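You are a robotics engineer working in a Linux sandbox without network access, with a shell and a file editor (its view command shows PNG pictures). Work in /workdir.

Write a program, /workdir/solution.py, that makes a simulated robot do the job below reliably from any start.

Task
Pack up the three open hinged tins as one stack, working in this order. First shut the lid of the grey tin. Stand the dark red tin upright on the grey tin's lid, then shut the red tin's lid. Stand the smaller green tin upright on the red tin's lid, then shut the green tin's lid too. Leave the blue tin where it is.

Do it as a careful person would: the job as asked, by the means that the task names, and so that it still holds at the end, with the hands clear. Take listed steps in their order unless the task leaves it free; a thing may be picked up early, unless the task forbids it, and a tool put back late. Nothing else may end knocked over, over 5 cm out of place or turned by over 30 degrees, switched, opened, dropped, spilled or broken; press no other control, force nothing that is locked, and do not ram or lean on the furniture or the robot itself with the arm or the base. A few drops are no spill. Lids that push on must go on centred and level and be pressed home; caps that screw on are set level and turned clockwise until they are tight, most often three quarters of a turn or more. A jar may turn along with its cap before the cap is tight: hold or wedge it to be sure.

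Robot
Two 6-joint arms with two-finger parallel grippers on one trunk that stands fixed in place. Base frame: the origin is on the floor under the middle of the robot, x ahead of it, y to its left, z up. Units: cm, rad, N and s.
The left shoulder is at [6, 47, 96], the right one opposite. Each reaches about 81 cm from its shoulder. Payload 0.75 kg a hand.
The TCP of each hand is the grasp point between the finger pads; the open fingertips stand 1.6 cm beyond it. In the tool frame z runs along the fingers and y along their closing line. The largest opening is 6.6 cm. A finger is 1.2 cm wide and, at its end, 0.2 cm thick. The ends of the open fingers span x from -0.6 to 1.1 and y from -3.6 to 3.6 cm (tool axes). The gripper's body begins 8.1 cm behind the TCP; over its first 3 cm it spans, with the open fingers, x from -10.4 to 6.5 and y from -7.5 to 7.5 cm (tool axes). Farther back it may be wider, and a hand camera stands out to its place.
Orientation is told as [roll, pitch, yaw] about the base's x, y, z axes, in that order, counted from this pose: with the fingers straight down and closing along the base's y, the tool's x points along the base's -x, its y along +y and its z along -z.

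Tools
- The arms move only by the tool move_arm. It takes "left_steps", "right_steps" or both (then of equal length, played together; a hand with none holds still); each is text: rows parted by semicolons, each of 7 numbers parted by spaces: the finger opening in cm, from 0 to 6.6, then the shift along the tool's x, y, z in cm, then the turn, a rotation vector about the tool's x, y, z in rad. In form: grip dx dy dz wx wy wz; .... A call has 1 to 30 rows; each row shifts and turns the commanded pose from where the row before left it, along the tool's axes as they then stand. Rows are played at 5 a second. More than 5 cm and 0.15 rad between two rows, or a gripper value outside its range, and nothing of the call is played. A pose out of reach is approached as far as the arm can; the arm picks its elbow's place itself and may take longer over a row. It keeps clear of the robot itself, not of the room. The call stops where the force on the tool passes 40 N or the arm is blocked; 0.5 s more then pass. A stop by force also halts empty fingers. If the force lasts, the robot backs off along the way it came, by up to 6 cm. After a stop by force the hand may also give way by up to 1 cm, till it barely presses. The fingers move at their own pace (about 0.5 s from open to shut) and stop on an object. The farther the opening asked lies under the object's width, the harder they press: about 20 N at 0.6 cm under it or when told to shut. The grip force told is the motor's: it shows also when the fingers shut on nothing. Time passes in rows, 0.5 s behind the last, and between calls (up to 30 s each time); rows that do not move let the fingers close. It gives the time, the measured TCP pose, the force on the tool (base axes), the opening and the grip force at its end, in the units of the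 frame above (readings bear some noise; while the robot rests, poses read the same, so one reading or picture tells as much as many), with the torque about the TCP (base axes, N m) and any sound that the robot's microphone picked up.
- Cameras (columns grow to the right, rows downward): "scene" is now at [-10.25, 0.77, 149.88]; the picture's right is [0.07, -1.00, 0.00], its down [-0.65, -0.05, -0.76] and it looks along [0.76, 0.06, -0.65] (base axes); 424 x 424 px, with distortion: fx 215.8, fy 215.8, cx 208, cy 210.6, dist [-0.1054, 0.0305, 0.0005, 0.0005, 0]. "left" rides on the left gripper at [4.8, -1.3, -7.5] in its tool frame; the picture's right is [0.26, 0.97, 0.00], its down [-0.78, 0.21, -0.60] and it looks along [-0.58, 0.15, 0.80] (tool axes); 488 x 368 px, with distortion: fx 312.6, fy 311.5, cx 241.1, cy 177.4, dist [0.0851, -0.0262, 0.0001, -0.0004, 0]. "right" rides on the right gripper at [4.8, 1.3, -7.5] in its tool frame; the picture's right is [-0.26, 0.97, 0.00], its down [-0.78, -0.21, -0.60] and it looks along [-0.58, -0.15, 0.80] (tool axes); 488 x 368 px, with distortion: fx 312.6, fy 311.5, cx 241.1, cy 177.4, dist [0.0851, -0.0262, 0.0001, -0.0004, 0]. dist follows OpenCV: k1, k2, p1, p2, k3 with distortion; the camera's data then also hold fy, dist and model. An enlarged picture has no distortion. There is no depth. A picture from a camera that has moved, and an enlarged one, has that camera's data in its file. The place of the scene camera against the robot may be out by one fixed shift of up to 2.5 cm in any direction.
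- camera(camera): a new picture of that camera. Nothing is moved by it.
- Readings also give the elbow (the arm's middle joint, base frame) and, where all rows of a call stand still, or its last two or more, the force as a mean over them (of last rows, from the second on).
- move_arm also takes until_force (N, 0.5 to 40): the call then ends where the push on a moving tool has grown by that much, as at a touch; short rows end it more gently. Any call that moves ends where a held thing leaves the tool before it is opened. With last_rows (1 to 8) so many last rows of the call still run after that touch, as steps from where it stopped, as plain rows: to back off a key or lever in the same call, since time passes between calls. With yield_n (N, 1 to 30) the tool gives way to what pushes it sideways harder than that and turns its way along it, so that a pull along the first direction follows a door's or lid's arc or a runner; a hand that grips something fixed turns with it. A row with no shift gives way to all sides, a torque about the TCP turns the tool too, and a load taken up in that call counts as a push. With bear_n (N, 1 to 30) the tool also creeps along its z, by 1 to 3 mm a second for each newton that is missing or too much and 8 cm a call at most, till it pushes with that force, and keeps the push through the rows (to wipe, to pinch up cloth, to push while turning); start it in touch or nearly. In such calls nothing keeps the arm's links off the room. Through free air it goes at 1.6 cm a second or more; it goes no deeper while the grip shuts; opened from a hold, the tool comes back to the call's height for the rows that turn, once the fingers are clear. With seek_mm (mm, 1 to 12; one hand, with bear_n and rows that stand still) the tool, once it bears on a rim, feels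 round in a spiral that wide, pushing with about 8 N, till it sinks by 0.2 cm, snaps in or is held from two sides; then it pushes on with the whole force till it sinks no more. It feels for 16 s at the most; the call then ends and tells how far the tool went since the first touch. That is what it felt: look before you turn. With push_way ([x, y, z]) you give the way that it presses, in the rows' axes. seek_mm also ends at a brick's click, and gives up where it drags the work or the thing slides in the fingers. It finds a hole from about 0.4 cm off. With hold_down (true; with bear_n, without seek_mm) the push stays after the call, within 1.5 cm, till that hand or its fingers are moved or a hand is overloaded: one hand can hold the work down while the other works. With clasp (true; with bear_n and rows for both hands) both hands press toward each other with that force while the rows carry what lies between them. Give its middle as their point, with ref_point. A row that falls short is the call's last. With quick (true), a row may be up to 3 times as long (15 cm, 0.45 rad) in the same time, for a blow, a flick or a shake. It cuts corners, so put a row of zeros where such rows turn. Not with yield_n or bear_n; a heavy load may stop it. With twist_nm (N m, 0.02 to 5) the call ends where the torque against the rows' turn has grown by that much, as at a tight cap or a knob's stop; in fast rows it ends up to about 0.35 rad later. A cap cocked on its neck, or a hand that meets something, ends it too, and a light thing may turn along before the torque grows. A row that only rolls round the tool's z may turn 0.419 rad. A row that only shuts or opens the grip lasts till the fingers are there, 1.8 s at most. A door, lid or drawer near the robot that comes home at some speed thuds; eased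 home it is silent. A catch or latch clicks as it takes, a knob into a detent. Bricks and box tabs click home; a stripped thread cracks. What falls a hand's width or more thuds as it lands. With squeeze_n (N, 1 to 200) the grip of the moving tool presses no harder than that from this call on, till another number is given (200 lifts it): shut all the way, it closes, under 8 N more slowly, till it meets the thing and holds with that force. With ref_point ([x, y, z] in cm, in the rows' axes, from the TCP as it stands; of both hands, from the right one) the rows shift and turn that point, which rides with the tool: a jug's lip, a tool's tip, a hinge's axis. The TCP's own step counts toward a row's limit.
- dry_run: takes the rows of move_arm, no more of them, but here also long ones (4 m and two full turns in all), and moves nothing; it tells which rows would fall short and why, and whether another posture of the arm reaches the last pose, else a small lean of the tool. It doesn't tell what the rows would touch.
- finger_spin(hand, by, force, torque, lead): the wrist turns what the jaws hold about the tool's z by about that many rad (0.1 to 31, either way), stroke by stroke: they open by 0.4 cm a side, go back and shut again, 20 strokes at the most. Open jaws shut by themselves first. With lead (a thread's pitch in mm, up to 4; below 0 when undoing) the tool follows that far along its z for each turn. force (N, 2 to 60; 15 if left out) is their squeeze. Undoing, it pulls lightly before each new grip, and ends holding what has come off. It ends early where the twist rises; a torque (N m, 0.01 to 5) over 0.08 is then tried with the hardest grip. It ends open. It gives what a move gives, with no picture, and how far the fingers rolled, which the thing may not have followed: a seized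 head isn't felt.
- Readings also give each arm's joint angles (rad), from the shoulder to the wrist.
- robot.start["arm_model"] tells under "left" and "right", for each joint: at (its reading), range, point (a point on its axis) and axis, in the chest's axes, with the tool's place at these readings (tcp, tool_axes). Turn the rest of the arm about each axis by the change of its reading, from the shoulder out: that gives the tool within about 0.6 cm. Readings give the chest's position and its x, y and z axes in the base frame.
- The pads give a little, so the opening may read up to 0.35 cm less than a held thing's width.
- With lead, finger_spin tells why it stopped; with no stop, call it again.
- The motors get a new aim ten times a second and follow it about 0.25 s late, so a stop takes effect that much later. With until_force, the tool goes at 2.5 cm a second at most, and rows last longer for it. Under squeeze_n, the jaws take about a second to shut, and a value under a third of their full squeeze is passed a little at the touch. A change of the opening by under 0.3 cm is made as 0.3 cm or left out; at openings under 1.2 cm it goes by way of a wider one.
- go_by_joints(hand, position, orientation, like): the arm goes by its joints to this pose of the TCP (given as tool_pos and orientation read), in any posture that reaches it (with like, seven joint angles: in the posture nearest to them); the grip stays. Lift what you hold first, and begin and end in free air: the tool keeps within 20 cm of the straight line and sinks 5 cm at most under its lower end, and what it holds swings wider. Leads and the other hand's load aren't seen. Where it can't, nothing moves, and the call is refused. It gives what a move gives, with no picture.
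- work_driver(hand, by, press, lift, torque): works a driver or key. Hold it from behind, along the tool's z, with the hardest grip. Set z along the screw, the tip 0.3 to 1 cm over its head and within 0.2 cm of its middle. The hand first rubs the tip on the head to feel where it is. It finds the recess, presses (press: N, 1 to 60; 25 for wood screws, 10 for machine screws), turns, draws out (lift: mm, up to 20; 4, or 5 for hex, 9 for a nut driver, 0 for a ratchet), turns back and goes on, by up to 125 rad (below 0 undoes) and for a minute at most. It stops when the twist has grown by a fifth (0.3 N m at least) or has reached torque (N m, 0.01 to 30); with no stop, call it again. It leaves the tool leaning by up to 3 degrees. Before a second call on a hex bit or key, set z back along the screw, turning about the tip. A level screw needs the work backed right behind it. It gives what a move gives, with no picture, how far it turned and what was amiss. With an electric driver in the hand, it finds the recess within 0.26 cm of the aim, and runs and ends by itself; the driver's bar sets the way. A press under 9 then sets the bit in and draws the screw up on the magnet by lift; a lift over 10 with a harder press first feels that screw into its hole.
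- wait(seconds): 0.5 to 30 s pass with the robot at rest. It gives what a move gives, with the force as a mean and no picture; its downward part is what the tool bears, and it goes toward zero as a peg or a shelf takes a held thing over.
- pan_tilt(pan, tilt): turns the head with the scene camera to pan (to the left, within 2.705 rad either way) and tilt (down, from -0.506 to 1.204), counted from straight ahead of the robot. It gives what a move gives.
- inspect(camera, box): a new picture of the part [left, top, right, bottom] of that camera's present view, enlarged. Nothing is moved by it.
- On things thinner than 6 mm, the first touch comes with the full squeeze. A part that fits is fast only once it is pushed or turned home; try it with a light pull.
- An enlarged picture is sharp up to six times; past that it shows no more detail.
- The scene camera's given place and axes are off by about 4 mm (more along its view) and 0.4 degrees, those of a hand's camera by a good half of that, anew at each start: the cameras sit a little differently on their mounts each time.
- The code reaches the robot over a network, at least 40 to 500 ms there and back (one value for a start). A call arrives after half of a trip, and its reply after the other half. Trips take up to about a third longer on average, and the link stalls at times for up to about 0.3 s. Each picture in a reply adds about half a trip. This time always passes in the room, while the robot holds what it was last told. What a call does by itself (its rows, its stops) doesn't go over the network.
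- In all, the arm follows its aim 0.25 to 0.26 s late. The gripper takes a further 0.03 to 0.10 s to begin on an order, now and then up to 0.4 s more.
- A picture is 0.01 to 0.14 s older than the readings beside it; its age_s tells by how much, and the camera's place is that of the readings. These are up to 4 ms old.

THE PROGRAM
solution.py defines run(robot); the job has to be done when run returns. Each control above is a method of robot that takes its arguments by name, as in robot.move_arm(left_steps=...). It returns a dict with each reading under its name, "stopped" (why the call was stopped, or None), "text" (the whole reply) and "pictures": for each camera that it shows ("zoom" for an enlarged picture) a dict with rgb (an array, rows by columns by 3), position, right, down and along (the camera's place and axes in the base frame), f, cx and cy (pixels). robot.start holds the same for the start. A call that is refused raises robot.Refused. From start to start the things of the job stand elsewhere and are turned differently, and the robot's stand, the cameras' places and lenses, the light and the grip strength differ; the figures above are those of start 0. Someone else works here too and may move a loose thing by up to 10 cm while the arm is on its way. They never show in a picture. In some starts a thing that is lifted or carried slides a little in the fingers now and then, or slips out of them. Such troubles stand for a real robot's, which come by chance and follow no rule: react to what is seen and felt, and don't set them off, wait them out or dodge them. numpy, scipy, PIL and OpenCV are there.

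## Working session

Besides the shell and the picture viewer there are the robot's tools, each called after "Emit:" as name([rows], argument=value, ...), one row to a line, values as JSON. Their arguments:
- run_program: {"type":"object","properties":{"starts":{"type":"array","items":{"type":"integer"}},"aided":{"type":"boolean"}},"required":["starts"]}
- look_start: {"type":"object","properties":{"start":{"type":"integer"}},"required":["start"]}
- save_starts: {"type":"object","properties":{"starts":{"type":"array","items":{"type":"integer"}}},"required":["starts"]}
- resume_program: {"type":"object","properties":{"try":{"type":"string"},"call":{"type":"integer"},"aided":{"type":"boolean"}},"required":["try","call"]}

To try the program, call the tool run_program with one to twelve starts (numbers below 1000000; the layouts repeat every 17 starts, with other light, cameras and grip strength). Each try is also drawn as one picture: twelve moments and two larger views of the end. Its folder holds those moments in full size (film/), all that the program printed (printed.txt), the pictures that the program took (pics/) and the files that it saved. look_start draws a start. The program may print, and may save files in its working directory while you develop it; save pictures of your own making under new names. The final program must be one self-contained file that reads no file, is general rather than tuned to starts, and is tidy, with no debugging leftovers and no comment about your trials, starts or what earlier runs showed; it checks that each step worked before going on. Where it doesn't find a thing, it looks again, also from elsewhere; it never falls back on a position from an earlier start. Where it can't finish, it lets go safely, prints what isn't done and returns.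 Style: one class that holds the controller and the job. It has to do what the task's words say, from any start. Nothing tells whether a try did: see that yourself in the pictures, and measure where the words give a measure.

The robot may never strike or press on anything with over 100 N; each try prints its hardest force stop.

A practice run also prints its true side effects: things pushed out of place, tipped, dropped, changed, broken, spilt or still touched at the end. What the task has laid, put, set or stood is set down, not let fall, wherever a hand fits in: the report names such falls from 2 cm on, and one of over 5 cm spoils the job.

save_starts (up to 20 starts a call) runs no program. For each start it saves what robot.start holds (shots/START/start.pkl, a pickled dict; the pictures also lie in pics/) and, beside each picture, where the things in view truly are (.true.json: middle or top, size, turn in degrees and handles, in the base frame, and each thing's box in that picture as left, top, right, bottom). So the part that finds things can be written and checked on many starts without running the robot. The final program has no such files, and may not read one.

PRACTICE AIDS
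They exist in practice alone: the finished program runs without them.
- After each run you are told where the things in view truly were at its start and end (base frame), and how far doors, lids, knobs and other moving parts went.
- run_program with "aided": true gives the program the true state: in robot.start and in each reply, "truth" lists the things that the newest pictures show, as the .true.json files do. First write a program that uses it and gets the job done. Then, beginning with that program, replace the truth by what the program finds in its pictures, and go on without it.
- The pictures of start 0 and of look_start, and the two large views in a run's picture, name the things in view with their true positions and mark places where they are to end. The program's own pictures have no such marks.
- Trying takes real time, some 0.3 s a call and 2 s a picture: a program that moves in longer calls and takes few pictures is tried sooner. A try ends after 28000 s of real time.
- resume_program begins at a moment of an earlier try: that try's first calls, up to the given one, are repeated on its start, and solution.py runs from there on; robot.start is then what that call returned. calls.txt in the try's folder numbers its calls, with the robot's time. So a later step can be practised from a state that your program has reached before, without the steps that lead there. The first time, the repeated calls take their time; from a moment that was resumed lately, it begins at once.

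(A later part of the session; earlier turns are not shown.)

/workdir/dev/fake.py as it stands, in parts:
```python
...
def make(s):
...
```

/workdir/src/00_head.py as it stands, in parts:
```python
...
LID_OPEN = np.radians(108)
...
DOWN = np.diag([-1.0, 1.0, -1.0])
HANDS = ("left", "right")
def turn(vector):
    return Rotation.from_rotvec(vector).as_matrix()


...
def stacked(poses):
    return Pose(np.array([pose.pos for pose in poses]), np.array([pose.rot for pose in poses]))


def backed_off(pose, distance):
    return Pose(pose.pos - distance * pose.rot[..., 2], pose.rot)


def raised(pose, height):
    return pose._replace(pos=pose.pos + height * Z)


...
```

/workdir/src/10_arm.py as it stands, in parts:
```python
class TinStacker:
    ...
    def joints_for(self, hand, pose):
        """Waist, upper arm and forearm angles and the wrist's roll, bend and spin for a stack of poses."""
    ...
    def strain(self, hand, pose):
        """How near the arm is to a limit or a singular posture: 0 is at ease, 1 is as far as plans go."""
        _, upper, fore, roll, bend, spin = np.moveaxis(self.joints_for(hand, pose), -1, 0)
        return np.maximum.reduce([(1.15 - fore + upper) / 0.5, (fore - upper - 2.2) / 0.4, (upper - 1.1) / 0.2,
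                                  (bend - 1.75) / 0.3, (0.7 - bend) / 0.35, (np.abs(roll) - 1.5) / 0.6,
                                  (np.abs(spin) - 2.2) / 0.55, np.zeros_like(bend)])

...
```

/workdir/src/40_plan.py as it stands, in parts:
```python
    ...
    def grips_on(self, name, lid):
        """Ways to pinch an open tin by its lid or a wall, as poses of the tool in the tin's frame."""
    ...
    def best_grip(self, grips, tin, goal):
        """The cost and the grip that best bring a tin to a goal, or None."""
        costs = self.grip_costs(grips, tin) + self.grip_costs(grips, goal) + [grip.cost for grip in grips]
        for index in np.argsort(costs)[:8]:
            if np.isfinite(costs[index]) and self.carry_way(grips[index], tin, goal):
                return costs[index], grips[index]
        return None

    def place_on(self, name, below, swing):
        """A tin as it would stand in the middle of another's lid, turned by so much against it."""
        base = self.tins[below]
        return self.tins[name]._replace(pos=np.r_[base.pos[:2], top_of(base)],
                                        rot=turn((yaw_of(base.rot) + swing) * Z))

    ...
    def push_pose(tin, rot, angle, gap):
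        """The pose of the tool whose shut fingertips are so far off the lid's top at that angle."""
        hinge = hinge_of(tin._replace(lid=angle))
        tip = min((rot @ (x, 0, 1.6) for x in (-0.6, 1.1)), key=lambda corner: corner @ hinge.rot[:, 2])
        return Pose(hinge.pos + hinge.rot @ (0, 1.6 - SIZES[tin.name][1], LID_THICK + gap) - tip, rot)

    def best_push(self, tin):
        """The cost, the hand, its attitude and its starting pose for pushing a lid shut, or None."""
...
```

```bash
cd /workdir && cat src/20_vision.py
```

```text
    # ----- fitting the tin model to a picture -----

    @staticmethod
    def colour_votes(rgb):
        """For each tin a map from -1 to 1 of how much a pixel has its colour."""
        soft = cv2.GaussianBlur(rgb.astype(np.float32), (0, 0), 1.0)
        red, green, blue = np.moveaxis(np.log(soft + 3), 2, 0)
        rosy, warm = red - green, green - blue
        yellow = warm + rosy / 2
        votes = {"red": (rosy - 0.55 * warm - 0.33) / 0.1,
                 "green": np.minimum(0.09 - rosy, (warm - rosy - 0.36) / 1.5) / 0.06,
                 "blue": np.minimum((-0.06 - rosy - warm) / 0.08, (soft[..., 2] - 25) / 8)}
        coloured = np.maximum.reduce(list(votes.values()))
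        worktop = (coloured < 0) & (yellow > 0.4)
        limit = 0.66 * np.median(yellow[worktop]) if worktop.any() else 0.5
        votes["grey"] = np.minimum((limit - yellow) / 0.08, -coloured)
        return {name: np.clip(vote, -1, 1).astype(np.float32) for name, vote in votes.items()}

    @staticmethod
    def outline_mask(picture, tin, scale=1.0):
        height, width = picture["rgb"].shape[:2]
        mask = np.zeros((round(height * scale), round(width * scale)), np.uint8)
        for box in parts_of(tin)[:2]:
            pixels = (project(picture, corners_of(box))[0] + 0.5) * scale - 0.5
            cv2.fillConvexPoly(mask, cv2.convexHull(np.int32(pixels * 16)), 1, shift=4)
        return mask

    def edge_samples(self, picture, tin):
        """Visible points on a tin's edges: place, normal in the picture, on the lid, on the outline."""
        eye, parts = picture["position"], parts_of(tin)
        found = []
        for index, box in enumerate(parts[:2]):
            local_eye = (eye - box.centre) @ box.rot
            middle = project(picture, box.centre)[0]
            for axis, first, second in itertools.product(range(3), (-1, 1), (-1, 1)):
                signs = np.roll([0, first, second], axis)
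                facing = np.sum(signs * local_eye > box.half)
                reach = box.rot[:, axis] * box.half[axis]
                centre = box.centre + box.rot @ (signs * box.half)
                ends = project(picture, [centre - reach, centre + reach])[0]
                count = min(int(np.linalg.norm(ends[1] - ends[0]) / 12), 30)
                if facing == 0 or count < 2:
                    continue
                normal = unit(ends[1] - ends[0])[::-1] * (1, -1)
                normal *= np.sign(normal @ (ends[0] - middle)) or 1
                for along in np.linspace(-1, 1, 2 * count + 1)[1::2]:
                    found.append([*(centre + 0.94 * along * reach), *normal, index, facing == 1])
        found = np.array(found).reshape(-1, 7)
        points, on_lid, outline = found[:, :3], found[:, 5] > 0, found[:, 6] > 0
        pixels = project(picture, points)[0]
        seen = np.all((pixels > 4) & (pixels < np.array(picture["rgb"].shape[1::-1]) - 5), axis=1)
        seen &= np.isinf(ray_entry(eye, points, parts[2], 0.35))
        for box, other_part in ((parts[0], on_lid), (parts[1], ~on_lid)):
            seen &= ~other_part | (ray_entry(eye, points, box, -0.05) > 1)
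            outline &= ~other_part | np.isinf(ray_entry(eye, points, box, 0.3))
        for box in self.parts_but(tin.name):
            seen &= ray_entry(eye, points, box, 0.0) > 0.995
        return points[seen], found[seen, 3:5], on_lid[seen], outline[seen]

    @staticmethod
    def profiles(image, pixels, normals, reach):
        """The image across each edge sample, averaged along the edge."""
        across = np.arange(-reach, reach + 1)[None, :, None, None] * normals[:, None, None, :]
        along = np.arange(-5, 6, 2)[None, None, :, None] * (normals[:, ::-1] * (1, -1))[:, None, None, :]
        grid = (pixels[:, None, None, :] + across + along).astype(np.float32)
        flat = grid.reshape(len(pixels), -1, 2)
        values = cv2.remap(image, flat[..., 0], flat[..., 1], cv2.INTER_LINEAR, borderMode=cv2.BORDER_REPLICATE)
        return values.reshape(*grid.shape[:3], -1).mean(2)

    def measure_edges(self, picture, tin, reach, by_colour):
        """How far each visible edge sample lies from the edge in the picture, and how sure that is."""
        points, normals, on_lid, outline = self.edge_samples(picture, tin)
        if len(points) == 0:
            return points, normals, on_lid, np.zeros(0), np.zeros(0)
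        pixels = project(picture, points)[0]
        clear = self.profiles(picture["hidden"], pixels, normals, min(reach, 8)).max((1, 2)) < 0.4
        places = np.arange(-reach, reach) + 0.5
        if by_colour:
            clear &= outline
            vote = self.profiles(picture["votes"][tin.name], pixels, normals, reach)[..., 0]
            inside = np.cumsum(vote, 1)[:, :-1]
            outside = vote.sum(1, keepdims=True) - inside
            chance = np.exp(inside - outside - (inside - outside).max(1, keepdims=True))
            best = chance.argmax(1)
            rows = np.arange(len(best))
            contrast = np.minimum(inside[rows, best], -outside[rows, best])
            weight = np.clip(contrast / 2, 0, 1)
        else:
            colours = self.profiles(picture["smooth"], pixels, normals, reach)
            slope = np.linalg.norm(np.diff(colours, axis=1), axis=2) / (colours.mean((1, 2))[:, None] + 20)
            peak = slope.max(1, keepdims=True) + 1e-6
            chance = np.maximum(slope / peak - 0.6, 1e-6) ** 2
            weight = np.clip(peak[:, 0] / 0.08, 0, 1) * np.where(outline, 1.0, 0.4)
        chance /= chance.sum(1, keepdims=True)
        offset = chance @ places
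        weight = weight / (1 + np.maximum(chance @ places ** 2 - offset ** 2 - 0.5, 0))
        return points[clear], normals[clear], on_lid[clear], offset[clear], weight[clear]

    def fit(self, picture, guess, spread, shift=(0, 0, 0)):
        """Move a tin and its lid till they match the picture.

        spread is the covariance of the foot's shift, the turn and the lid's angle about the guess;
        shift is where to begin.
        """
        stiffness = np.linalg.inv(spread + 1e-9 * np.eye(7))
        change = np.r_[shift, 0.0, 0.0, 0.0, 0.0]

        def moved():
            return Tin(guess.name, guess.pos + change[:3], turn(change[3:6]) @ guess.rot, guess.lid + change[6])

        for reach, by_colour in [(reach, True) for reach in (20, 20, 12, 12, 7, 7, 5)] + [(3, False)] * 3:
            tin = moved()
            points, normals, on_lid, offsets, weights = self.measure_edges(picture, tin, reach, by_colour)
            pixels, depth = project(picture, points)
            lean = np.sum(normals * (pixels - (picture["cx"], picture["cy"])), 1)
            pull = (picture["f"] * normals @ np.array([picture["right"], picture["down"]])
                    - lean[:, None] * picture["along"]) / depth[:, None]
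            swing = np.sum(pull * np.cross(points - hinge_of(tin).pos, tin.rot[:, 0]), 1)
            rows = np.column_stack([pull, np.cross(points - tin.pos, pull), swing * on_lid])
            noise, step = 1.0 + 0.2 * reach, np.zeros(7)
            for _ in range(4):
                trust = weights / (1 + ((offsets - rows @ step) / (0.35 * reach)) ** 2) / noise ** 2
                step = np.linalg.solve(rows.T * trust @ rows + stiffness,
                                       rows.T @ (trust * offsets) - stiffness @ change)
            change += step
        return moved()

    def agreement(self, picture, tin):
        """The share of a tin's visible outline that the picture bears out."""
        *_, offset, weight = self.measure_edges(picture, tin, 7, True)
        return np.sum((np.abs(offset) < 2.5) & (weight > 0.25)) / max(len(offset), 16)

    def slide_match(self, picture, tin, within):
        """The shift across the view, up to so many cm, that best lays a tin's outline on its colour."""
        scale = 0.25
        mask = self.outline_mask(picture, tin, scale)
        if not mask.any():
            return -np.inf, np.zeros(3)
        votes = picture["votes"][tin.name] * (1 - picture["hidden"])
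        votes = cv2.resize(votes, mask.shape[::-1], interpolation=cv2.INTER_AREA)
        depth = project(picture, tin.pos)[1]
        per_pixel = depth / picture["f"] / scale
        pad = int(within / per_pixel) + 1
        ring = cv2.dilate(mask, np.ones((7, 7), np.uint8))
        left, top, width, height = cv2.boundingRect(ring)
        pattern = (2.0 * mask - ring)[top:top + height, left:left + width].astype(np.float32)
        votes = cv2.copyMakeBorder(votes, pad, pad, pad, pad, cv2.BORDER_CONSTANT, value=0)
        match = cv2.matchTemplate(votes[top:top + height + 2 * pad, left:left + width + 2 * pad],
                                  pattern, cv2.TM_CCORR)
        _, score, _, (column, row) = cv2.minMaxLoc(match)
        shift = ((column - pad) * picture["right"] + (row - pad) * picture["down"]) * per_pixel
        return score / np.abs(pattern).sum(), shift
```

```bash
cd /workdir && cat src/30_look.py
```

```text
    # ----- finding the tins -----

    def turn_head(self, pan, tilt):
        self.call("pan_tilt", pan=pan, tilt=tilt)
        self.head = self.picture("scene")

    def picture(self, camera, box=None):
        """A picture without distortion, with its colour votes and the parts that the robot hides."""
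        height, width = self.lenses[camera]["rgb"].shape[:2]
        picture = dict(self.call("inspect", camera=camera, box=box or [0, 0, width, height])["pictures"]["zoom"])
        for key in ("position", "right", "down", "along"):
            picture[key] = np.array(picture[key], float)
        picture["smooth"] = cv2.GaussianBlur(picture["rgb"].astype(np.float32), (0, 0), 0.7)
        picture["votes"] = votes = self.colour_votes(picture["rgb"])
        arms = np.full(picture["rgb"].shape[:2], camera != "scene", np.uint8)
        for hand in HANDS if camera == "scene" else ():
            centres, radii = self.arm_spheres(hand, self.hand_pose(hand), self.state[hand + "_gripper_width"])
            for pixel, depth, radius in zip(*project(picture, centres), radii):
                if depth > 10:
                    cv2.circle(arms, np.int32(pixel).tolist(), int((radius + 1.8) * picture["f"] / depth), 1, -1)
        dull = (votes["grey"] > 0) | ((picture["smooth"].max(2) < 60) & (camera == "scene"))
        picture["hidden"] = np.float32(arms & dull & (votes["red"] < 0) & (votes["green"] < 0))
        return picture

    def close_up(self, point):
        """The scene camera's picture of the 30 cm round a point."""
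        lens = self.lenses["scene"]
        ray = point - self.head["position"]
        depth = ray @ self.head["along"]
        plane = np.array([ray @ self.head["right"], ray @ self.head["down"]]) / depth
        k1, k2 = lens.get("dist", (0, 0))[:2]
        pixel = lens["f"] * plane * (1 + k1 * (plane @ plane) + k2 * (plane @ plane) ** 2) + (lens["cx"], lens["cy"])
        half = min(15 * lens["f"] / depth, 100)
        pixel = np.clip(pixel, half, np.array(lens["rgb"].shape[1::-1]) - half - 1)
        return self.picture("scene", np.int32(np.r_[pixel - half, pixel + half]).tolist())

    @staticmethod
    def plan_view(picture, image, height, cell):
        """An image as seen from above on a level plane, and the place of each of its cells."""
        places = np.stack(np.meshgrid(np.arange(18, 95, cell), np.arange(-62, 62, cell), height, indexing="ij"), -1)
        pixels, depth = project(picture, places[:, :, 0])
        pixels = np.where(depth[..., None] > 3, pixels, -9).astype(np.float32)
        return cv2.remap(image, pixels[..., 0], pixels[..., 1], cv2.INTER_LINEAR), places[:, :, 0]

    def colour_patches(self, picture, name):
        """The middles of the patches that have a tin's colour and about its size, the likeliest first."""
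        level = (self.worktop or USUAL_WORKTOP) + 6
        colour = np.maximum(picture["votes"][name], 0) * (1 - picture["hidden"])
        colour, places = self.plan_view(picture, colour, level, 0.5)
        score = cv2.GaussianBlur(colour, (0, 0), 6) - 1.5 * cv2.blur(colour, (71, 71))
        peaks = (score == cv2.dilate(score, np.ones((25, 25)))) & (score > 0.12)
        return places[peaks][np.argsort(-score[peaks])][:3]

    def standing_spread(self, shift, swing, lid):
        """The covariance for a tin that stands upright; its height is free till the worktop's is known."""
        return np.diag([shift, shift, 0.02 if self.worktop else 5.0, 0, 0, swing, lid]) ** 2

    def recognise(self, picture, name, middle):
        """The tin, at any turn, height and lid angle, that best explains a patch, and how well it does."""
        eye, worktop = picture["position"], self.worktop or USUAL_WORKTOP
        levels = [worktop] + [top_of(tin) for tin in self.tins.values() if tin.name != name and tin.lid < 0.3]
        guesses = []
        for level, lid, yaw in itertools.product(levels, (LID_OPEN, LID_OPEN / 2, 0.0), np.radians(range(0, 360, 15))):
            centre = eye + (middle - eye) * (level + 5 - eye[2]) / (middle[2] - eye[2])
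            guess = Tin(name, centre - 5 * Z, turn(yaw * Z), lid)
            score, shift = self.slide_match(picture, guess, 8)
            sight = guess.pos + shift - eye
            guess = guess._replace(pos=eye + sight * (level - eye[2]) / sight[2])
            if level == worktop or self.support_of(guess):
                guesses.append((score, guess))
        guesses.sort(key=lambda entry: -entry[0])
        fits = [self.fit(picture, guess, self.standing_spread(4, 0.3, 0.2)) for _, guess in guesses[:10]]
        best = max(fits, key=lambda tin: self.likeness(picture, tin))
        return best, self.agreement(picture, best)

    def likeness(self, picture, tin):
        """A score for choosing between fits: outline, filled area, creases and a lid within its range."""
        *_, offset, weight = self.measure_edges(picture, tin, 3, False)
        edges = np.sum(weight * (np.abs(offset) < 1.2)) / max(len(offset), 16)
        overswing = max(-tin.lid, tin.lid - LID_OPEN, 0.05)
        return self.agreement(picture, tin) + 4 * self.slide_match(picture, tin, 0)[0] + edges - 3 * overswing

    def search(self, name):
        """Look for a tin anywhere on the worktop, turning the head if need be."""
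        before = self.tins.pop(name, None)
        for glance in (None, (0.45, 0.7), (-0.45, 0.7), (0.0, 0.75)):
            if glance:
                self.turn_head(*glance)
            for middle in self.colour_patches(self.picture("scene"), name):
                picture = self.close_up(middle)
                tin, agreement = self.recognise(picture, name, middle)
                if agreement > 0.55:
                    self.tins[name] = tin
                    return picture
        if before:
            self.tins[name] = before
        raise RuntimeError(f"the {name} tin cannot be found")

    def track(self, name, lid_play=0.05):
        """Measure a standing tin where it is expected. Tells whether it is there."""
        guess = self.tins[name]
        picture = self.close_up(guess.pos + 5 * Z)
        tin = self.fit(picture, guess, self.standing_spread(1.5, 0.15, lid_play))
        if self.agreement(picture, tin) < 0.55:
            return False
        self.tins[name] = tin
        return True

    def stays_put(self, name):
        """Whether a tin, perhaps partly hidden, still stands where it stood."""
        before = self.tins[name]
        if not self.track(name):
            return False
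        now = self.tins[name]
        return np.linalg.norm(now.pos - before.pos) < 1.0 and abs(yaw_of(before.rot.T @ now.rot)) < 0.1

    def support_of(self, tin):
        """The name of the tin on whose shut lid this one stands, or None."""
        for other in self.tins.values():
            offset = (tin.pos - other.pos) @ other.rot
            if (other.name != tin.name and abs(tin.pos[2] - top_of(other)) < 1
                    and np.all(np.abs(offset[:2]) < np.array(SIZES[other.name][:2]) / 2)):
                return other.name
        return None

    def first_survey(self):
        """Find the tins, the worktop's height and landmarks in its pattern."""
        self.turn_head(0.0, 0.75)
        pictures = [self.search(name) for name in ("red", "green", "grey")]
        try:
            pictures.append(self.search("blue"))
        except RuntimeError as trouble:
            print(trouble)
        self.worktop = float(np.median([tin.pos[2] for tin in self.tins.values()]))
        for picture, tin in zip(pictures, list(self.tins.values())):
            level = tin._replace(pos=np.r_[tin.pos[:2], self.worktop])
            self.tins[tin.name] = self.fit(picture, level, self.standing_spread(2, 0.1, 0.03), tin.pos - level.pos)
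            self.note_worktop(corners_of(parts_of(self.tins[tin.name])[0]))
        self.landmarks = [np.concatenate(part) for part in zip(*map(self.pattern_features, pictures))]

    def survey(self):
        for name in ("green", "red", "grey"):
            if not self.track(name, 0.15):
                self.search(name)
        if "blue" in self.tins:
            self.track("blue")

    def watch_held(self):
        """Measure how the carried tin hangs in the fingers."""
        name, grip = self.held
        hand = self.hand_pose(grip.hand)
        guess = self.tins[name]._replace(**chain(hand, inverse(grip.hold))._asdict())
        picture = self.close_up(guess.pos + 5 * Z)
        play = np.zeros((7, 7))
        play[:3, :3] = hand.rot * (1.0, 0.5, 1.0)
        play[3:6, 3:6] = hand.rot * (0.06, 0.15, 0.06)
        play[:3, 3:6] = np.cross(play[3:6, 3:6].T, guess.pos - hand.pos).T
        play[6, 6] = 0.015
        fits = [self.fit(picture, guess, play @ play.T, shift)
                for shift in (np.zeros(3), self.slide_match(picture, guess, 4)[1])]
        tin = max(fits, key=lambda fit: self.likeness(picture, fit))
        if self.state[grip.hand + "_gripper_width"] < 0.08:
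            raise RuntimeError(f"the {name} tin is not in the fingers")
        if self.agreement(picture, tin) < 0.45:
            tin = guess
        self.tins[name] = tin
        self.held = name, grip._replace(hold=chain(inverse(tin), hand))
        return tin

    # ----- finding the hands -----

    def pattern_features(self, picture):
        """Places and descriptions of the features in the worktop's pattern."""
        free = 1 - picture["hidden"]
        for tin in self.tins.values():
            if project(picture, tin.pos)[1] > 40:
                free = free * (1 - self.outline_mask(picture, tin))
        shade, places = self.plan_view(picture, np.log(picture["smooth"].mean(2) + 8), self.worktop, 0.12)
        free = np.float32(self.plan_view(picture, free, self.worktop, 0.12)[0] > 0.99)

        def local_mean(image):
            return cv2.blur(image * free, (45, 45)) / (cv2.blur(free, (45, 45)) + 1e-4)

        shade = (shade - local_mean(shade)) * free
        shade /= np.sqrt(np.abs(local_mean(shade ** 2))) + 0.03
        keys, descriptions = cv2.SIFT_create(3000).detectAndCompute(
            np.uint8(np.clip(128 + 50 * shade, 0, 255)), cv2.erode(np.uint8(free), np.ones((5, 5))))
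        if not keys:
            return np.zeros((0, 3)), np.zeros((0, 128), np.float32)
        return places[0, 0] + 0.12 * np.array([(key.pt[1], key.pt[0], 0) for key in keys]), descriptions

    def note_worktop(self, points):
        """Widen the outline of what is known to be worktop."""
        points = np.float32(np.r_[self.worktop_points, points[:, :2]])
        self.worktop_points = cv2.convexHull(points)[:, 0]

    def locate_hand(self, hand):
        """Measure a hand's true pose by the worktop's pattern in its camera. Tells whether that worked."""
        picture = self.picture(hand)
        seen, descriptions = self.pattern_features(picture)
        matches = cv2.BFMatcher().match(descriptions, self.landmarks[1]) if len(seen) else []
        seen = seen[[match.queryIdx for match in matches]]
        known = self.landmarks[0][[match.trainIdx for match in matches]]
        near = np.linalg.norm(seen - known, axis=1) < 16
        if near.sum() < 30:
            return False
        known, pixels = known[near], project(picture, seen[near])[0]
        agree = cv2.findHomography(known[:, :2], pixels, cv2.RANSAC, 2.5)[1].ravel() > 0
        if agree.sum() < 30:
            return False
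        axes = np.array([picture["right"], picture["down"], picture["along"]])
        lens = np.array([[picture["f"], 0, picture["cx"]], [0, picture["f"], picture["cy"]], [0, 0, 1]])
        _, rot, offset = cv2.solvePnP(known[agree], pixels[agree], lens, None,
                                      turn_vector(axes), -axes @ picture["position"], True)
        true_axes = turn(rot.ravel())
        twist, tool = true_axes.T @ axes, self.reading(hand).pos
        shift = -true_axes.T @ offset.ravel() + twist @ (tool - picture["position"]) - tool
        if np.linalg.norm(turn_vector(twist)) > 0.2 or np.linalg.norm(shift) > 5:
            return False
        self.shift[hand], self.twist[hand] = shift, twist
        self.shifts_seen.append(shift)
        self.note_worktop(known[agree])
        return True

    def sight_worktop(self, hand, point):
        """Hold a hand high, with its camera toward a point of the worktop, and locate it."""
        shoulder = self.links[hand][0]
        toward = unit((point - shoulder) * (1, 1, 0))
        distance = np.clip((point - shoulder) @ toward - 14, 24, 40)
        heading = np.arctan2(toward[1], toward[0])
        for swing in (0.0, 0.3, -0.3):
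            rot = turn((heading + swing) * Z) @ turn(-0.1 * Y) @ DOWN
            self.travel(hand, Pose(np.r_[(shoulder + distance * toward)[:2], self.worktop + 25], rot))
            if self.locate_hand(hand):
                return
        raise RuntimeError(f"the {hand} hand's camera does not recognise the worktop")
```

```bash
cd /workdir && cat src/40_plan.py
```

```text
    # ----- planning -----

    def grips_on(self, name, lid):
        """Ways to pinch an open tin by its lid or a wall, as poses of the tool in the tin's frame."""
        length, width, height = SIZES[name]
        tin = Tin(name, np.zeros(3), np.eye(3), lid)
        hinge = hinge_of(tin)
        has_tall_contents = name == "red"
        depth, opening, cost = (0.2, 3.0, 3.0) if has_tall_contents else (1.5, 4.4, 0.3)
        sites = [(np.array([0, (WALL - width) / 2, height - depth]), -Z, X, opening, cost)]
        sites += [(np.array([side * (length - WALL) / 2, -0.3, height - depth]), -Z, Y, opening, cost + 0.2)
                  for side in (-1, 1)]
        if lid > LID_OPEN - 0.2:
            sites.append((hinge.pos + hinge.rot @ (0, 2.3 - width, LID_THICK / 2), hinge.rot[:, 1], X, 6.0, 0.0))
        grips = []
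        for (point, inward, along, opening, cost), lean, flip in itertools.product(
                sites, np.radians(range(-70, 71, 10)), (1, -1)):
            fingers, closing = inward * np.cos(lean) + along * np.sin(lean), flip * np.cross(inward, along)
            rot = np.column_stack([np.cross(closing, fingers), closing, fingers])
            centres, radii = self.tool_spheres(opening)
            for aside in np.sign(lean) * np.array([0, -1, 1, -2, -3]):
                hold = Pose(point + aside * along, rot)
                way_in = backed_off(hold, np.array([[0], [2], [4]])).pos[:, None] + centres @ rot.T
                if clearance(way_in, radii, hollow_parts_of(tin)).min() > 0.9:
                    grips += [Grip(hand, hold, opening, cost + 0.1 * abs(aside) + 0.3 * lean ** 2) for hand in HANDS]
                    break
        return grips

    def grip_costs(self, grips, tin):
        """For each grip the arm's strain in reaching a tin at this pose; inf where it can't, or would touch."""
        costs = np.full(len(grips), np.inf)
        for hand in HANDS:
            mine = np.flatnonzero([grip.hand == hand for grip in grips])
            poses = chain(tin, stacked([grips[index].hold for index in mine]))
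            strain = np.maximum.reduce([self.strain(hand, pose) for pose in
                                        (poses, backed_off(poses, STANDOFF), raised(poses, HOVER))])
            poses, mine, strain = Pose(*(part[strain < 1] for part in poses)), mine[strain < 1], strain[strain < 1]
            if len(mine):
                gaps = np.minimum.reduce([clearance(*self.arm_spheres(hand, pose, 6.0), self.obstacles(hand, tin.name))
                                          for pose in (poses, backed_off(poses, STANDOFF))])
                costs[mine] = np.where(gaps > 1.2, strain ** 2 + np.maximum(3 - gaps, 0) / 2, np.inf)
        return costs

    def carry_way(self, grip, tin, goal):
        """Poses of the tool that carry a tin, as low as the things in between allow, to just over its goal."""
        sweep = turn_vector(goal.rot @ tin.rot.T)
        centres, radii = self.tool_spheres(0.7)
        load = Tin(tin.name, np.zeros(3), np.eye(3), tin.lid)
        grid = np.array(list(itertools.product(np.linspace(-1, 1, 7), np.linspace(-1, 1, 5), (-1, 1))))
        centres = np.vstack([grip.hold.pos + centres @ grip.hold.rot.T]
                            + [box.centre + (grid * box.half) @ box.rot.T for box in parts_of(load)[:2]])
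        radii = np.r_[radii - 1.2, np.zeros(2 * len(grid))]
        boxes = self.obstacles(grip.hand, tin.name)
        long_way = [-2 * np.pi * np.sign(sweep[2])] if abs(sweep[2]) > 2 else []
        for extra in [0.0] + long_way:
            span = np.linalg.norm((goal.pos - tin.pos)[:2]) + 10 * abs(sweep[2] + extra)
            share = np.linspace(0, 1, int(span / 1.2) + 2)[:, None]
            rots = turn(share * extra * Z) @ turn(share * sweep) @ tin.rot
            places = (tin.pos + share * (goal.pos - tin.pos)) * (1, 1, 0) + (self.worktop + HOVER) * Z
            places[-1, 2] = goal.pos[2] + HOVER
            for _ in range(60):
                tight = clearance(places[:, None] + centres @ np.swapaxes(rots, 1, 2), radii, boxes) < HOVER - 0.4
                if not tight.any():
                    break
                places[tight, 2] += 0.5
            apart = np.maximum(np.abs(share - share.T) * span - 1.3, 0)
            places[:, 2] = np.max(places[:, 2] - 2 * apart, axis=1)
            way = chain(Pose(places, rots), grip.hold)
            joints = self.joints_for(grip.hand, way)
            if (self.strain(grip.hand, way).max() < (1.35 if self.held else 1.05)
                    and np.abs(np.diff(joints, axis=0)).max() < 1
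                    and clearance(*self.arm_spheres(grip.hand, way, 0.7), boxes).min() > 1):
                return [Pose(*pose) for pose in zip(*way)]
        return None

    def best_grip(self, grips, tin, goal):
        """The cost and the grip that best bring a tin to a goal, or None."""
        costs = self.grip_costs(grips, tin) + self.grip_costs(grips, goal) + [grip.cost for grip in grips]
        for index in np.argsort(costs)[:8]:
            if np.isfinite(costs[index]) and self.carry_way(grips[index], tin, goal):
                return costs[index], grips[index]
        return None

    def place_on(self, name, below, swing):
        """A tin as it would stand in the middle of another's lid, turned by so much against it."""
        base = self.tins[below]
        return self.tins[name]._replace(pos=np.r_[base.pos[:2], top_of(base)],
                                        rot=turn((yaw_of(base.rot) + swing) * Z))

    def stopovers(self, grips, tin, goal):
        """Free places on the worktop where the tin can be set down and gripped anew, the best first."""
        own = np.array([grip.cost for grip in grips])
        first, second = self.grip_costs(grips, tin) + own, self.grip_costs(grips, goal) + own
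        useful = np.isfinite(first) | np.isfinite(second)
        if not (np.isfinite(first).any() and np.isfinite(second).any()):
            return []
        grips, first, second = list(itertools.compress(grips, useful)), first[useful], second[useful]
        found = []
        for x, y, swing in itertools.product(range(30, 62, 4), range(-30, 31, 4), np.radians(range(0, 360, 30))):
            spot = tin._replace(pos=np.array([x, y, self.worktop]), rot=turn(swing * Z) @ goal.rot)
            corners = np.vstack([corners_of(box) for box in parts_of(spot)[:2]])
            inside = min(cv2.pointPolygonTest(self.worktop_points, corner[:2].tolist(), True) for corner in corners[:8])
            if inside < 1 or clearance(np.r_[corners, [spot.pos]], 0, self.parts_but(tin.name)) < 5.5:
                continue
            there = self.grip_costs(grips, spot)
            cost = np.min(first + there) + np.min(second + there) + 0.01 * np.linalg.norm(spot.pos - tin.pos)
            if np.isfinite(cost):
                found.append((cost, spot))
        return [spot for _, spot in sorted(found, key=lambda entry: entry[0])]

    @staticmethod
    def push_pose(tin, rot, angle, gap):
        """The pose of the tool whose shut fingertips are so far off the lid's top at that angle."""
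        hinge = hinge_of(tin._replace(lid=angle))
        tip = min((rot @ (x, 0, 1.6) for x in (-0.6, 1.1)), key=lambda corner: corner @ hinge.rot[:, 2])
        return Pose(hinge.pos + hinge.rot @ (0, 1.6 - SIZES[tin.name][1], LID_THICK + gap) - tip, rot)

    def best_push(self, tin):
        """The cost, the hand, its attitude and its starting pose for pushing a lid shut, or None."""
        best = None
        angles = np.linspace(tin.lid, 0, 6)
        for hand, heading, lean in itertools.product(HANDS, np.radians(range(-90, 91, 15)), np.radians((25, 40, 55, 70))):
            rot = turn(heading * Z) @ turn(-lean * Y) @ DOWN
            behind = self.push_pose(tin, rot, tin.lid, 3.0)
            start, end = raised(backed_off(behind, 4), 3), raised(backed_off(self.push_pose(tin, rot, 0, 3), 3), 2)
            poses = stacked([self.push_pose(tin, rot, angle, 0) for angle in angles] + [behind, end, start])
            strain = self.strain(hand, poses).max()
            facing = -rot[:, 2] @ hinge_of(tin).rot[:, 2]
            cost = strain ** 2 + 0.6 * (1 - facing) + 0.5 * (lean - 0.5) ** 2
            if strain > 1 or (best and cost > best[0]):
                continue
            centres, radii = self.arm_spheres(hand, poses, 0.0)
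            gaps = [clearance(centres, radii, self.obstacles(hand, tin.name)).min(),
                    clearance(centres[6], radii, parts_of(tin)) + 0.5,
                    clearance(*self.arm_spheres(hand, start, WIDE_OPEN), self.obstacles(hand)) - 1]
            gaps += [clearance(spheres[12:], radii[12:], parts_of(tin._replace(lid=angle)))
                     for spheres, angle in zip(centres, angles)]
            if min(gaps) > 1.5:
                best = cost, hand, start, end
        return best
```

```bash
cd /workdir && cat src/50_job.py; cat dev/hooks.py; cat dev/fake.py; cat build.sh
```

```text
    # ----- the steps -----

    def locate_for(self, hand, poses):
        """Locate a hand, but take back as much of its twist as the poses ahead need to stay in reach."""
        self.locate_hand(hand)
        twist = turn_vector(self.twist[hand])
        for share in (1.0, 0.6, 0.3, 0.0):
            self.twist[hand] = turn(share * twist)
            if self.strain(hand, stacked(poses)).max() < 1.25:
                return

    def shut_lid(self, name):
        """Push a lid round its hinge with the shut fingertips."""
        plan = self.best_push(self.tins[name])
        if plan is None:
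            raise RuntimeError(f"no hand reaches the {name} tin's lid")
        _, hand, start, end = plan
        self.travel(hand, start)
        self.locate_for(hand, [start, end])
        if not self.stays_put(name):
            raise RuntimeError(f"the {name} tin has moved")
        tin = self.tins[name]
        self.set_jaws(hand, 0.0)
        self.settle(hand, self.push_pose(tin, start.rot, tin.lid, 3.0), 0.5, 1.5)
        for first, last, pace in ((tin.lid, 0.9, 1.0), (0.9, 0.45, 0.8), (0.45, 0.12, 0.4), (0.12, 0.0, 0.3)):
            if last < tin.lid:
                angles = np.linspace(min(first, tin.lid), last, 6)
                self.follow(hand, [self.push_pose(tin, start.rot, angle, 0.1) for angle in angles[1:]], pace)
        self.tins[name] = tin._replace(lid=0.0)
        self.follow(hand, [raised(self.hand_pose(hand), 2.5), end], 1.5)

    def pick_up(self, name, grip):
        hand, pose = grip.hand, chain(self.tins[name], grip.hold)
        self.travel(hand, backed_off(pose, STANDOFF))
        self.locate_for(hand, [pose, raised(pose, HOVER)])
        self.set_jaws(hand, grip.opening)
        for distance, within in ((STANDOFF, 0.6), (3.5, 0.4)):
            self.settle(hand, backed_off(pose, distance), within, 1.5)
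            if not self.stays_put(name):
                self.withdraw(hand)
                raise RuntimeError(f"the {name} tin has moved")
            pose = chain(self.tins[name], grip.hold)
        self.settle(hand, pose)
        self.set_jaws(hand, 0.0)
        if not 0.08 < self.state[hand + "_gripper_width"] < 1.3:
            self.set_jaws(hand, grip.opening)
            self.withdraw(hand)
            raise RuntimeError(f"the fingers missed the {name} tin")
        self.held = name, grip._replace(hold=chain(inverse(self.tins[name]), self.hand_pose(hand)))
        self.settle(hand, raised(self.hand_pose(hand), HOVER), 0.6)

    def carry(self, find_goal):
        """Bring the held tin over its goal, looking at both anew after the climb and at the end."""
        for _ in range(6):
            tin, goal, grip = self.watch_held(), find_goal(), self.held[1]
            if np.linalg.norm((tin.pos - goal.pos)[:2]) < 1.5 and abs(yaw_of(goal.rot.T @ tin.rot)) < 0.15:
                return goal
            way = self.carry_way(grip, tin, goal)
            if way is None:
                raise RuntimeError(f"there is no way to carry the {tin.name} tin")
            now = self.hand_pose(grip.hand)
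            heights = np.array([pose.pos[2] for pose in way])
            if heights.max() > now.pos[2] + 2.5:
                way = way[:np.argmax(heights > heights.max() - 0.6) + 1]
            way = [raised(pose, max(0, min(now.pos[2], heights[-1]) - pose.pos[2])) for pose in way]
            self.follow(grip.hand, way, 1.8)
            self.settle(grip.hand, way[-1], 0.6)
        raise RuntimeError(f"the {self.held[0]} tin does not arrive over its place")

    def set_down(self, goal):
        """Level the held tin over its goal and lower it till it stands."""
        hand = self.held[1].hand
        for gap, within in ((1.5, 0.3), (1.5, 0.3), (0.6, 0.3), (-0.1, 0.3), (-0.2, 0.3)):
            tin = self.tins[self.held[0]]
            aim = raised(goal, gap)
            sweep = turn_vector(aim.rot @ tin.rot.T)
            if gap > 0 and np.linalg.norm(tin.pos - aim.pos) < within and np.linalg.norm(sweep) < 0.03:
                continue
            if gap < 0:
                if tin.pos[2] < goal.pos[2] + 0.2:
                    break
                aim, sweep = aim._replace(pos=np.r_[tin.pos[:2], aim.pos[2]]), np.zeros(3)
            for share in (1.0, 0.6, 0.3, 0.0):
                pose = chain(aim._replace(rot=turn(share * sweep) @ tin.rot), self.held[1].hold)
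                if self.strain(hand, pose) < 1.35:
                    break
            if gap < 0:
                self.follow(hand, [pose], 0.4)
            else:
                self.settle(hand, pose, 0.25, 0.8)
            self.watch_held()
        name, grip = self.held
        tin = self.tins[name]
        self.tins[name] = tin._replace(pos=np.r_[tin.pos[:2], goal.pos[2]], rot=turn(yaw_of(tin.rot) * Z))
        self.release()

    def release(self):
        grip, self.held = self.held[1], None
        self.set_jaws(grip.hand, grip.opening)
        self.withdraw(grip.hand)

    def withdraw(self, hand):
        """Draw the fingers straight back."""
        pose = self.hand_pose(hand)
        for distance in (2.0, STANDOFF):
            self.follow(hand, [backed_off(pose, distance)], 1.5)

    def move_tin(self, name, grip, find_goal):
        """Carry a tin to its goal; if that fails with the tin still in the fingers, put it back."""
        origin = self.tins[name]
        try:
            self.pick_up(name, grip)
            self.set_down(self.carry(find_goal))
        except RuntimeError:
            if self.held and self.state[grip.hand + "_gripper_width"] > 0.08:
                self.set_down(self.carry(lambda: origin))
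            raise

    def stack(self, name, below):
        """Stand a tin on another, by way of a stopover where no single grip will do."""
        tin = self.tins[name]
        grips = self.grips_on(name, tin.lid)
        plans = []
        for swing, extra in ((0.0, 0.0), (np.pi, 1.0)):
            goal = self.place_on(name, below, swing)
            push, carry = self.best_push(goal), self.best_grip(grips, tin, goal)
            if push and carry:
                plans.append((push[0] + carry[0] + extra, swing, carry[1]))
        if plans:
            _, swing, grip = min(plans, key=lambda plan: plan[0])

            def find_goal():
                if not self.track(below):
                    self.search(below)
                return self.place_on(name, below, swing)

            return self.move_tin(name, grip, find_goal)
        for spot in self.stopovers(grips, tin, self.place_on(name, below, 0.0))[:12]:
            carry = self.best_grip(grips, tin, spot)
            if carry and self.best_grip(grips, spot, self.place_on(name, below, 0.0)):
                return self.move_tin(name, carry[1], lambda: spot)
        raise RuntimeError(f"no hand can bring the {name} tin to the {below} one")

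    # ----- the job -----

    def is_on(self, name, below):
        """Whether a tin stands near the middle of another's lid; a shut one is not taken up again."""
        tin = self.tins[name]
        offset = np.linalg.norm((tin.pos - self.tins[below].pos)[:2])
        return self.support_of(tin) == below and (offset < 2 or tin.lid < 1.2)

    def steps_left(self):
        """What is still to do, in order: (words, method, its arguments)."""
        steps = []
        for name, below in (("grey", None), ("red", "grey"), ("green", "red")):
            if below and not self.is_on(name, below):
                steps.append((f"stand the {name} tin on the {below} one", self.stack, (name, below)))
            if self.tins[name].lid > LID_SHUT:
                steps.append((f"shut the {name} tin", self.shut_lid, (name,)))
        return steps

    def clear_hands(self):
        if self.held:
            self.release()
        for hand in HANDS:
            self.park(hand)

    def run(self):
        undone = ["find the tins"]
        for _ in range(20):
            try:
                self.clear_hands()
                if self.landmarks is None:
                    self.first_survey()
                else:
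                    self.survey()
                steps = self.steps_left()
                undone = [words for words, _, _ in steps]
                if not steps:
                    print("The three tins are stacked and shut.")
                    return
                if not self.shifts_seen:
                    grey = self.tins["grey"].pos
                    self.sight_worktop(HANDS[int(grey[1] < 0)], grey - 8 * X)
                    continue
                _, step, arguments = steps[0]
                step(*arguments)
            except (RuntimeError, self.robot.Refused) as trouble:
                print(f"Setback: {trouble}")
        print("Not done: " + "; ".join(undone))


def run(robot):
    TinStacker(robot).run()


# ================= development logging =================
import pickle, time, traceback
NAMES={'red':'mending tin','grey':'pocket change tin','green':'plant label tin','blue':'flower bulb tin'}
np.set_printoptions(precision=2,suppress=True,linewidth=200)
_LOG=[]; _REC=[]
def _log(s,*a): _LOG.append('%6.1f '%s.state.get('time_s',0)+' '.join(str(x) for x in a))
def _tin(t): return f"{t.name} {t.pos} yaw {np.degrees(yaw_of(t.rot)):.1f} tilt {np.degrees(tilt_of(t.rot)):.1f} lid {np.degrees(t.lid):.1f}"
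def _true(s,name):
    d={t['name']:t for t in s.state.get('truth',[])}; m=NAMES[name]; o=''
    if m in d: o+=f" TRUE {d[m]['centre'][:2]} foot {d[m]['centre'][2]-SIZES[name][2]/2:.2f} yaw {d[m]['yaw']} tilt {d[m]['tilt']}"
    if m+' lid' in d: o+=f" lid {d[m+' lid']['now']}"
    return o
def _wrap(name,after=None,before=None):
    f=getattr(TinStacker,name)
    def g(s,*a,**k):
        if before: before(s,*a,**k)
        t0=time.process_time()
        try: r=f(s,*a,**k)
        except Exception as e:
            _log(s,'!!',name,repr(e)[:200]); raise
        s._dt=time.process_time()-t0
        if after: after(s,r,*a,**k)
        return r
    setattr(TinStacker,name,g)
def _pic(s,r,camera,box=None):
    s._last=r; s._n=getattr(s,'_n',-1)+1
    _REC.append(dict(pic={k:v for k,v in r.items() if k not in('votes','smooth','hidden','rgb')},png=cv2.imencode('.png',r['rgb'])[1],hid=cv2.imencode('.png',np.uint8(r['hidden']))[1],camera=camera,
        tins={n:tuple(t) for n,t in s.tins.items()},worktop=s.worktop,truth=s.state.get('truth'),t=s.state.get('time_s')))
def _seen(tag):
    def f(s,r,name=None,*a,**k):
        name=name or s.held[0]; t=s.tins[name]; _REC[-1]['fit']=tuple(t); _REC[-1]['tag']=tag
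        _log(s,f' {tag}#{s._n}',r if isinstance(r,(bool,np.bool_)) else '',_tin(t),'ag %.2f'%s.agreement(s._last,t),_true(s,name),('w %.2f'%s.state[s.held[1].hand+'_gripper_width']) if s.held else '')
    return f
def _fol(s,r,hand,poses,pace):
    p=s.hand_pose(hand); e=p.pos-poses[-1].pos
    _log(s,'   mv',hand[0],poses[-1].pos,'err',e,'%.1f'%np.degrees(np.linalg.norm(turn_vector(p.rot.T@poses[-1].rot))),'F %.0f'%np.linalg.norm(s.state[hand+'_force']),'str %.2f'%s.strain(hand,p))
def _call(s,r,control,**k):
    s._calls=getattr(s,'_calls',0)+1
    for l in r['text'].split('\n'):
        if 'heard' in l or 'short' in l or 'slip' in l: _log(s,'   ~',l[:200])
    if r.get('stopped'): _log(s,'   STOPPED',r['stopped'],'call',s._calls)
_wrap('call',_call); _wrap('picture',_pic); _wrap('track',_seen('track')); _wrap('search',_seen('search')); _wrap('watch_held',_seen('held')); _wrap('follow',_fol)
_wrap('locate_hand',lambda s,r,h:_log(s,f' locate#{s._n}',h,r,s.shift[h],np.degrees(turn_vector(s.twist[h]))))
_wrap('set_jaws',lambda s,r,h,o:_log(s,'   jaws',h[0],o,s.state[h+'_gripper_width'],s.state[h+'_gripper_force']) if o<1 else None)
_wrap('shut_lid',None,lambda s,n:_log(s,'SHUT',n,'call',s._calls)); _wrap('stack',None,lambda s,n,b:_log(s,'STACK',n,b,'call',s._calls))
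_wrap('move_tin',None,lambda s,n,g,f:_log(s,'MOVE',n,g.hand,g.hold.pos,'z',g.hold.rot[:,2],'x',g.hold.rot[:,0],g.opening))
_wrap('release',None,lambda s:_log(s,' release',_true(s,s.held[0])))
_wrap('stopovers',lambda s,r,*a:_log(s,' stopovers',len(r),[_tin(t) for t in r[:2]],'%.1fs'%s._dt))
def run(robot):
    s=TinStacker(robot)
    try: s.run()
    except Exception: _LOG.append(traceback.format_exc()); raise
    finally:
        open('log.txt','w').write('\n'.join(_LOG)+'\n'); pickle.dump(_REC,open('rec.pkl','wb'))
import pickle,json,time,sys
from lib import *
np.set_printoptions(precision=2,suppress=True,linewidth=200)
NAMES={'red':'mending tin','grey':'pocket change tin','green':'plant label tin'}
class R:
    Refused=KeyError
def make(s):
    r=R(); r.start=pickle.load(open(f'/workdir/shots/{s}/start.pkl','rb')); c=TinStacker(r); c.worktop=91.4
    for h,sg in (('left',1),('right',-1)): c.state[h+'_tool_pos']=[28,47*sg,118]
    d={t['name']:t for t in json.load(open(f'/workdir/shots/{s}/pics/000_scene.true.json'))['things']}
    for n,m in NAMES.items():
        L=d[m+' lid']; ax=-unit(np.array(L['axis'])); Rr=np.column_stack([ax,np.cross(Z,ax),Z])
        c.tins[n]=Tin(n,np.array(L['pivot'])-Rr@(0,SIZES[n][1]/2,SIZES[n][2]+.1),Rr,LID_OPEN)
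    c.tins['blue']=Tin('blue',c.tins['grey'].pos+(22,0,0),c.tins['grey'].rot,0.)
    c.note_worktop(np.array([[29,-36],[29,50],[80,50],[80,-36.]]))
    return c
def simulate(c):
    out=[]
    def mv(name,grip,fg):
        goal=fg(); out.append(f"[{name} {grip.hand[0]} {'lid' if grip.opening==6 else 'wall'} x{grip.hold.pos[0]:.0f} tilt{np.degrees(np.arccos(-grip.hold.rot[2,2])):.0f} cam{'dn' if grip.hold.rot[2,0]<0 else 'up'} s{c.strain(grip.hand,chain(c.tins[name],grip.hold)):.1f}/{c.strain(grip.hand,chain(goal,grip.hold)):.1f} ->({goal.pos[0]:.0f},{goal.pos[1]:.0f},{np.degrees(yaw_of(goal.rot)):.0f})]")
        c.route(grip.hand,backed_off(chain(c.tins[name],grip.hold),STANDOFF))
        c.tins[name]=goal
    def sh(name):
        p=c.best_push(c.tins[name])
        if p is None: raise RuntimeError('no push '+name)
        c.route(p[1],p[2])
        out.append(f"{p[1][0]}{np.degrees(np.arccos(-p[2].rot[2,2])):.0f}/{p[0]:.1f}"); c.tins[name]=c.tins[name]._replace(lid=0.)
    c.move_tin=mv; c.shut_lid=sh; c.track=lambda *a:True
    try:
        for _ in range(9):
            st=c.steps_left()
            if not st: break
            st[0][1](*st[0][2])
    except RuntimeError as e: out.append('FAIL '+str(e))
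    return out
if __name__=='__main__':
    for s in range(17):
        t0=time.time(); print(s,*simulate(make(s)),'%.0fs'%(time.time()-t0))
#!/bin/bash
cd /workdir; cat src/[0-9]*.py > dev/lib.py
if [ "$1" = dev ]; then cat dev/lib.py dev/hooks.py > solution.py; else cp dev/lib.py solution.py; fi
python3 -m py_compile solution.py && wc -l solution.py
```

```bash
cd /workdir; cd dev && cat > l14.py <<'E'
from fake import *
c=make(14)
print(c.tins['grey'].pos,c.tins['red'].pos,c.tins['green'].pos)
c.tins['grey']=c.tins['grey']._replace(lid=0.)
goal=c.place_on('red','grey',0.)
print('push',c.best_push(goal))
grips=c.grips_on('red',LID_OPEN)
print('grip',c.best_grip(grips,c.tins['red'],goal))
tin=goal
angles = np.linspace(tin.lid, 0, 6)
for hand, heading, lean in itertools.product(HANDS, np.radians(range(-90, 91, 15)), np.radians((25, 40, 55, 70,85))):
    rot = turn(heading * Z) @ turn(-lean * Y) @ DOWN
    behind = c.push_pose(tin, rot, tin.lid, 3.0)
    start, end = raised(backed_off(behind, 4), 3), raised(backed_off(c.push_pose(tin, rot, 0, 3), 3), 2)
    poses = stacked([c.push_pose(tin, rot, angle, 0) for angle in angles] + [behind, end, start])
    st=c.strain(hand,poses)
    if st.max()<1.5: print(hand,np.degrees(heading).round(),np.degrees(lean).round(),st, c.joints_for(hand,poses)[st.argmax()])
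E
python3 l14.py
```

```text
[53.   0.1 91.4] [51.  18.1 91.4] [ 60.26 -21.76  91.4 ]
push None
grip (np.float64(0.5472962300700073), Grip(hand='left', hold=Pose(pos=array([ 1.  ,  6.87, 11.93]), rot=array([[-0.5 , -0.  , -0.87],
       [ 0.27,  0.95, -0.15],
       [ 0.82, -0.31, -0.48]])), opening=6.0, cost=np.float64(0.42898681336964517)))
left -90.0 85.0 [0.27 0.21 0.51 0.76 0.92 0.93 0.37 0.93 0.26] [-0.47  1.04  1.72 -1.55  1.09  1.7 ]
left -75.0 70.0 [0.19 0.04 0.36 0.55 0.63 0.58 0.36 0.62 0.12] [-0.56  0.81  1.64 -1.14  0.78  1.31]
left -75.0 85.0 [0.68 0.44 0.36 0.33 0.36 0.44 0.86 0.28 0.66] [-0.7   0.46  2.01 -2.01  0.69  2.18]
left -60.0 55.0 [0.24 0.26 0.72 0.89 0.93 0.83 0.45 0.99 0.06] [-0.64  0.74  1.39 -0.43  0.88  0.53]
left -60.0 70.0 [1.21 1.03 0.82 0.76 0.76 0.82 1.39 0.6  1.2 ] [-0.83  0.36  1.86 -1.26  0.21  1.33]
left -45.0 55.0 [0.36 0.24 0.39 0.76 0.77 0.67 0.48 0.8  0.09] [-0.74  0.68  1.43 -0.05  0.75  0.06]
left -30.0 55.0 [0.13 0.34 0.52 0.87 0.88 0.77 0.   0.92 0.  ] [-0.84  0.72  1.41  0.36  0.83 -0.43]
left -30.0 70.0 [0.56 0.65 0.69 0.8  0.93 1.05 0.44 0.82 0.21] [-0.85  0.72  1.8   1.15  0.33 -1.24]
left -30.0 85.0 [0.91 0.91 0.83 0.95 1.14 1.34 0.91 1.04 0.7 ] [-0.86  0.73  1.98  2.3   0.45 -2.39]
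left -15.0 55.0 [0.47 0.7  0.89 1.3  1.3  1.14 0.25 1.42 0.4 ] [-0.93  0.86  1.3   0.61  1.09 -0.74]
left -15.0 70.0 [0.   0.14 0.43 0.52 0.53 0.46 0.   0.48 0.  ] [-0.95  0.78  1.66  1.14  0.72 -1.3 ]
left -15.0 85.0 [0.39 0.37 0.3  0.35 0.44 0.56 0.4  0.37 0.28] [-0.96  0.82  1.91  1.84  0.72 -1.99]
left 0.0 70.0 [0.54 0.74 1.1  1.22 1.24 1.13 0.35 1.28 0.47] [-1.05  0.93  1.44  1.11  1.14 -1.24]
left 0.0 85.0 [0.22 0.38 0.62 0.72 0.76 0.72 0.12 0.7  0.07] [-1.04  0.95  1.71  1.56  1.03 -1.69]
right 0.0 70.0 [0.57 0.78 1.14 1.27 1.28 1.17 0.38 1.33 0.5 ] [ 1.05  0.94  1.42 -1.11  1.14  1.23]
right 0.0 85.0 [0.25 0.41 0.65 0.76 0.8  0.76 0.12 0.73 0.1 ] [ 1.04  0.95  1.71 -1.55  1.03  1.68]
right 15.0 55.0 [0.5  0.73 0.92 1.35 1.34 1.18 0.28 1.47 0.42] [ 0.93  0.88  1.29 -0.61  1.1   0.74]
right 15.0 70.0 [0.   0.17 0.46 0.55 0.56 0.49 0.   0.51 0.  ] [ 0.95  0.79  1.66 -1.13  0.72  1.29]
right 15.0 85.0 [0.38 0.37 0.29 0.34 0.43 0.55 0.4  0.36 0.28] [ 0.96  0.83  1.9  -1.83  0.72  1.98]
right 30.0 55.0 [0.15 0.37 0.54 0.91 0.91 0.8  0.   0.95 0.01] [ 0.85  0.73  1.4  -0.36  0.84  0.43]
right 30.0 70.0 [0.55 0.64 0.67 0.79 0.92 1.04 0.43 0.81 0.2 ] [ 0.85  0.72  1.79 -1.14  0.34  1.23]
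right 30.0 85.0 [0.9  0.9  0.81 0.93 1.12 1.32 0.9  1.02 0.7 ] [ 0.86  0.73  1.97 -2.29  0.45  2.38]
right 45.0 55.0 [0.35 0.23 0.41 0.78 0.8  0.7  0.47 0.83 0.08] [ 0.75  0.69  1.43  0.05  0.76 -0.06]
right 60.0 55.0 [0.24 0.28 0.75 0.91 0.95 0.85 0.44 1.02 0.06] [ 0.65  0.75  1.39  0.43  0.88 -0.52]
right 60.0 70.0 [1.21 1.04 0.82 0.76 0.76 0.82 1.4  0.6  1.2 ] [ 0.84  0.36  1.86  1.25  0.21 -1.31]
right 75.0 70.0 [0.2  0.05 0.38 0.56 0.65 0.6  0.37 0.64 0.13] [ 0.56  0.81  1.64  1.14  0.78 -1.3 ]
right 75.0 85.0 [0.68 0.44 0.35 0.33 0.36 0.44 0.86 0.27 0.66] [ 0.7   0.46  2.01  2.01  0.68 -2.18]
right 90.0 85.0 [0.27 0.23 0.52 0.78 0.94 0.96 0.37 0.95 0.26] [ 0.48  1.05  1.72  1.55  1.09 -1.69]
```

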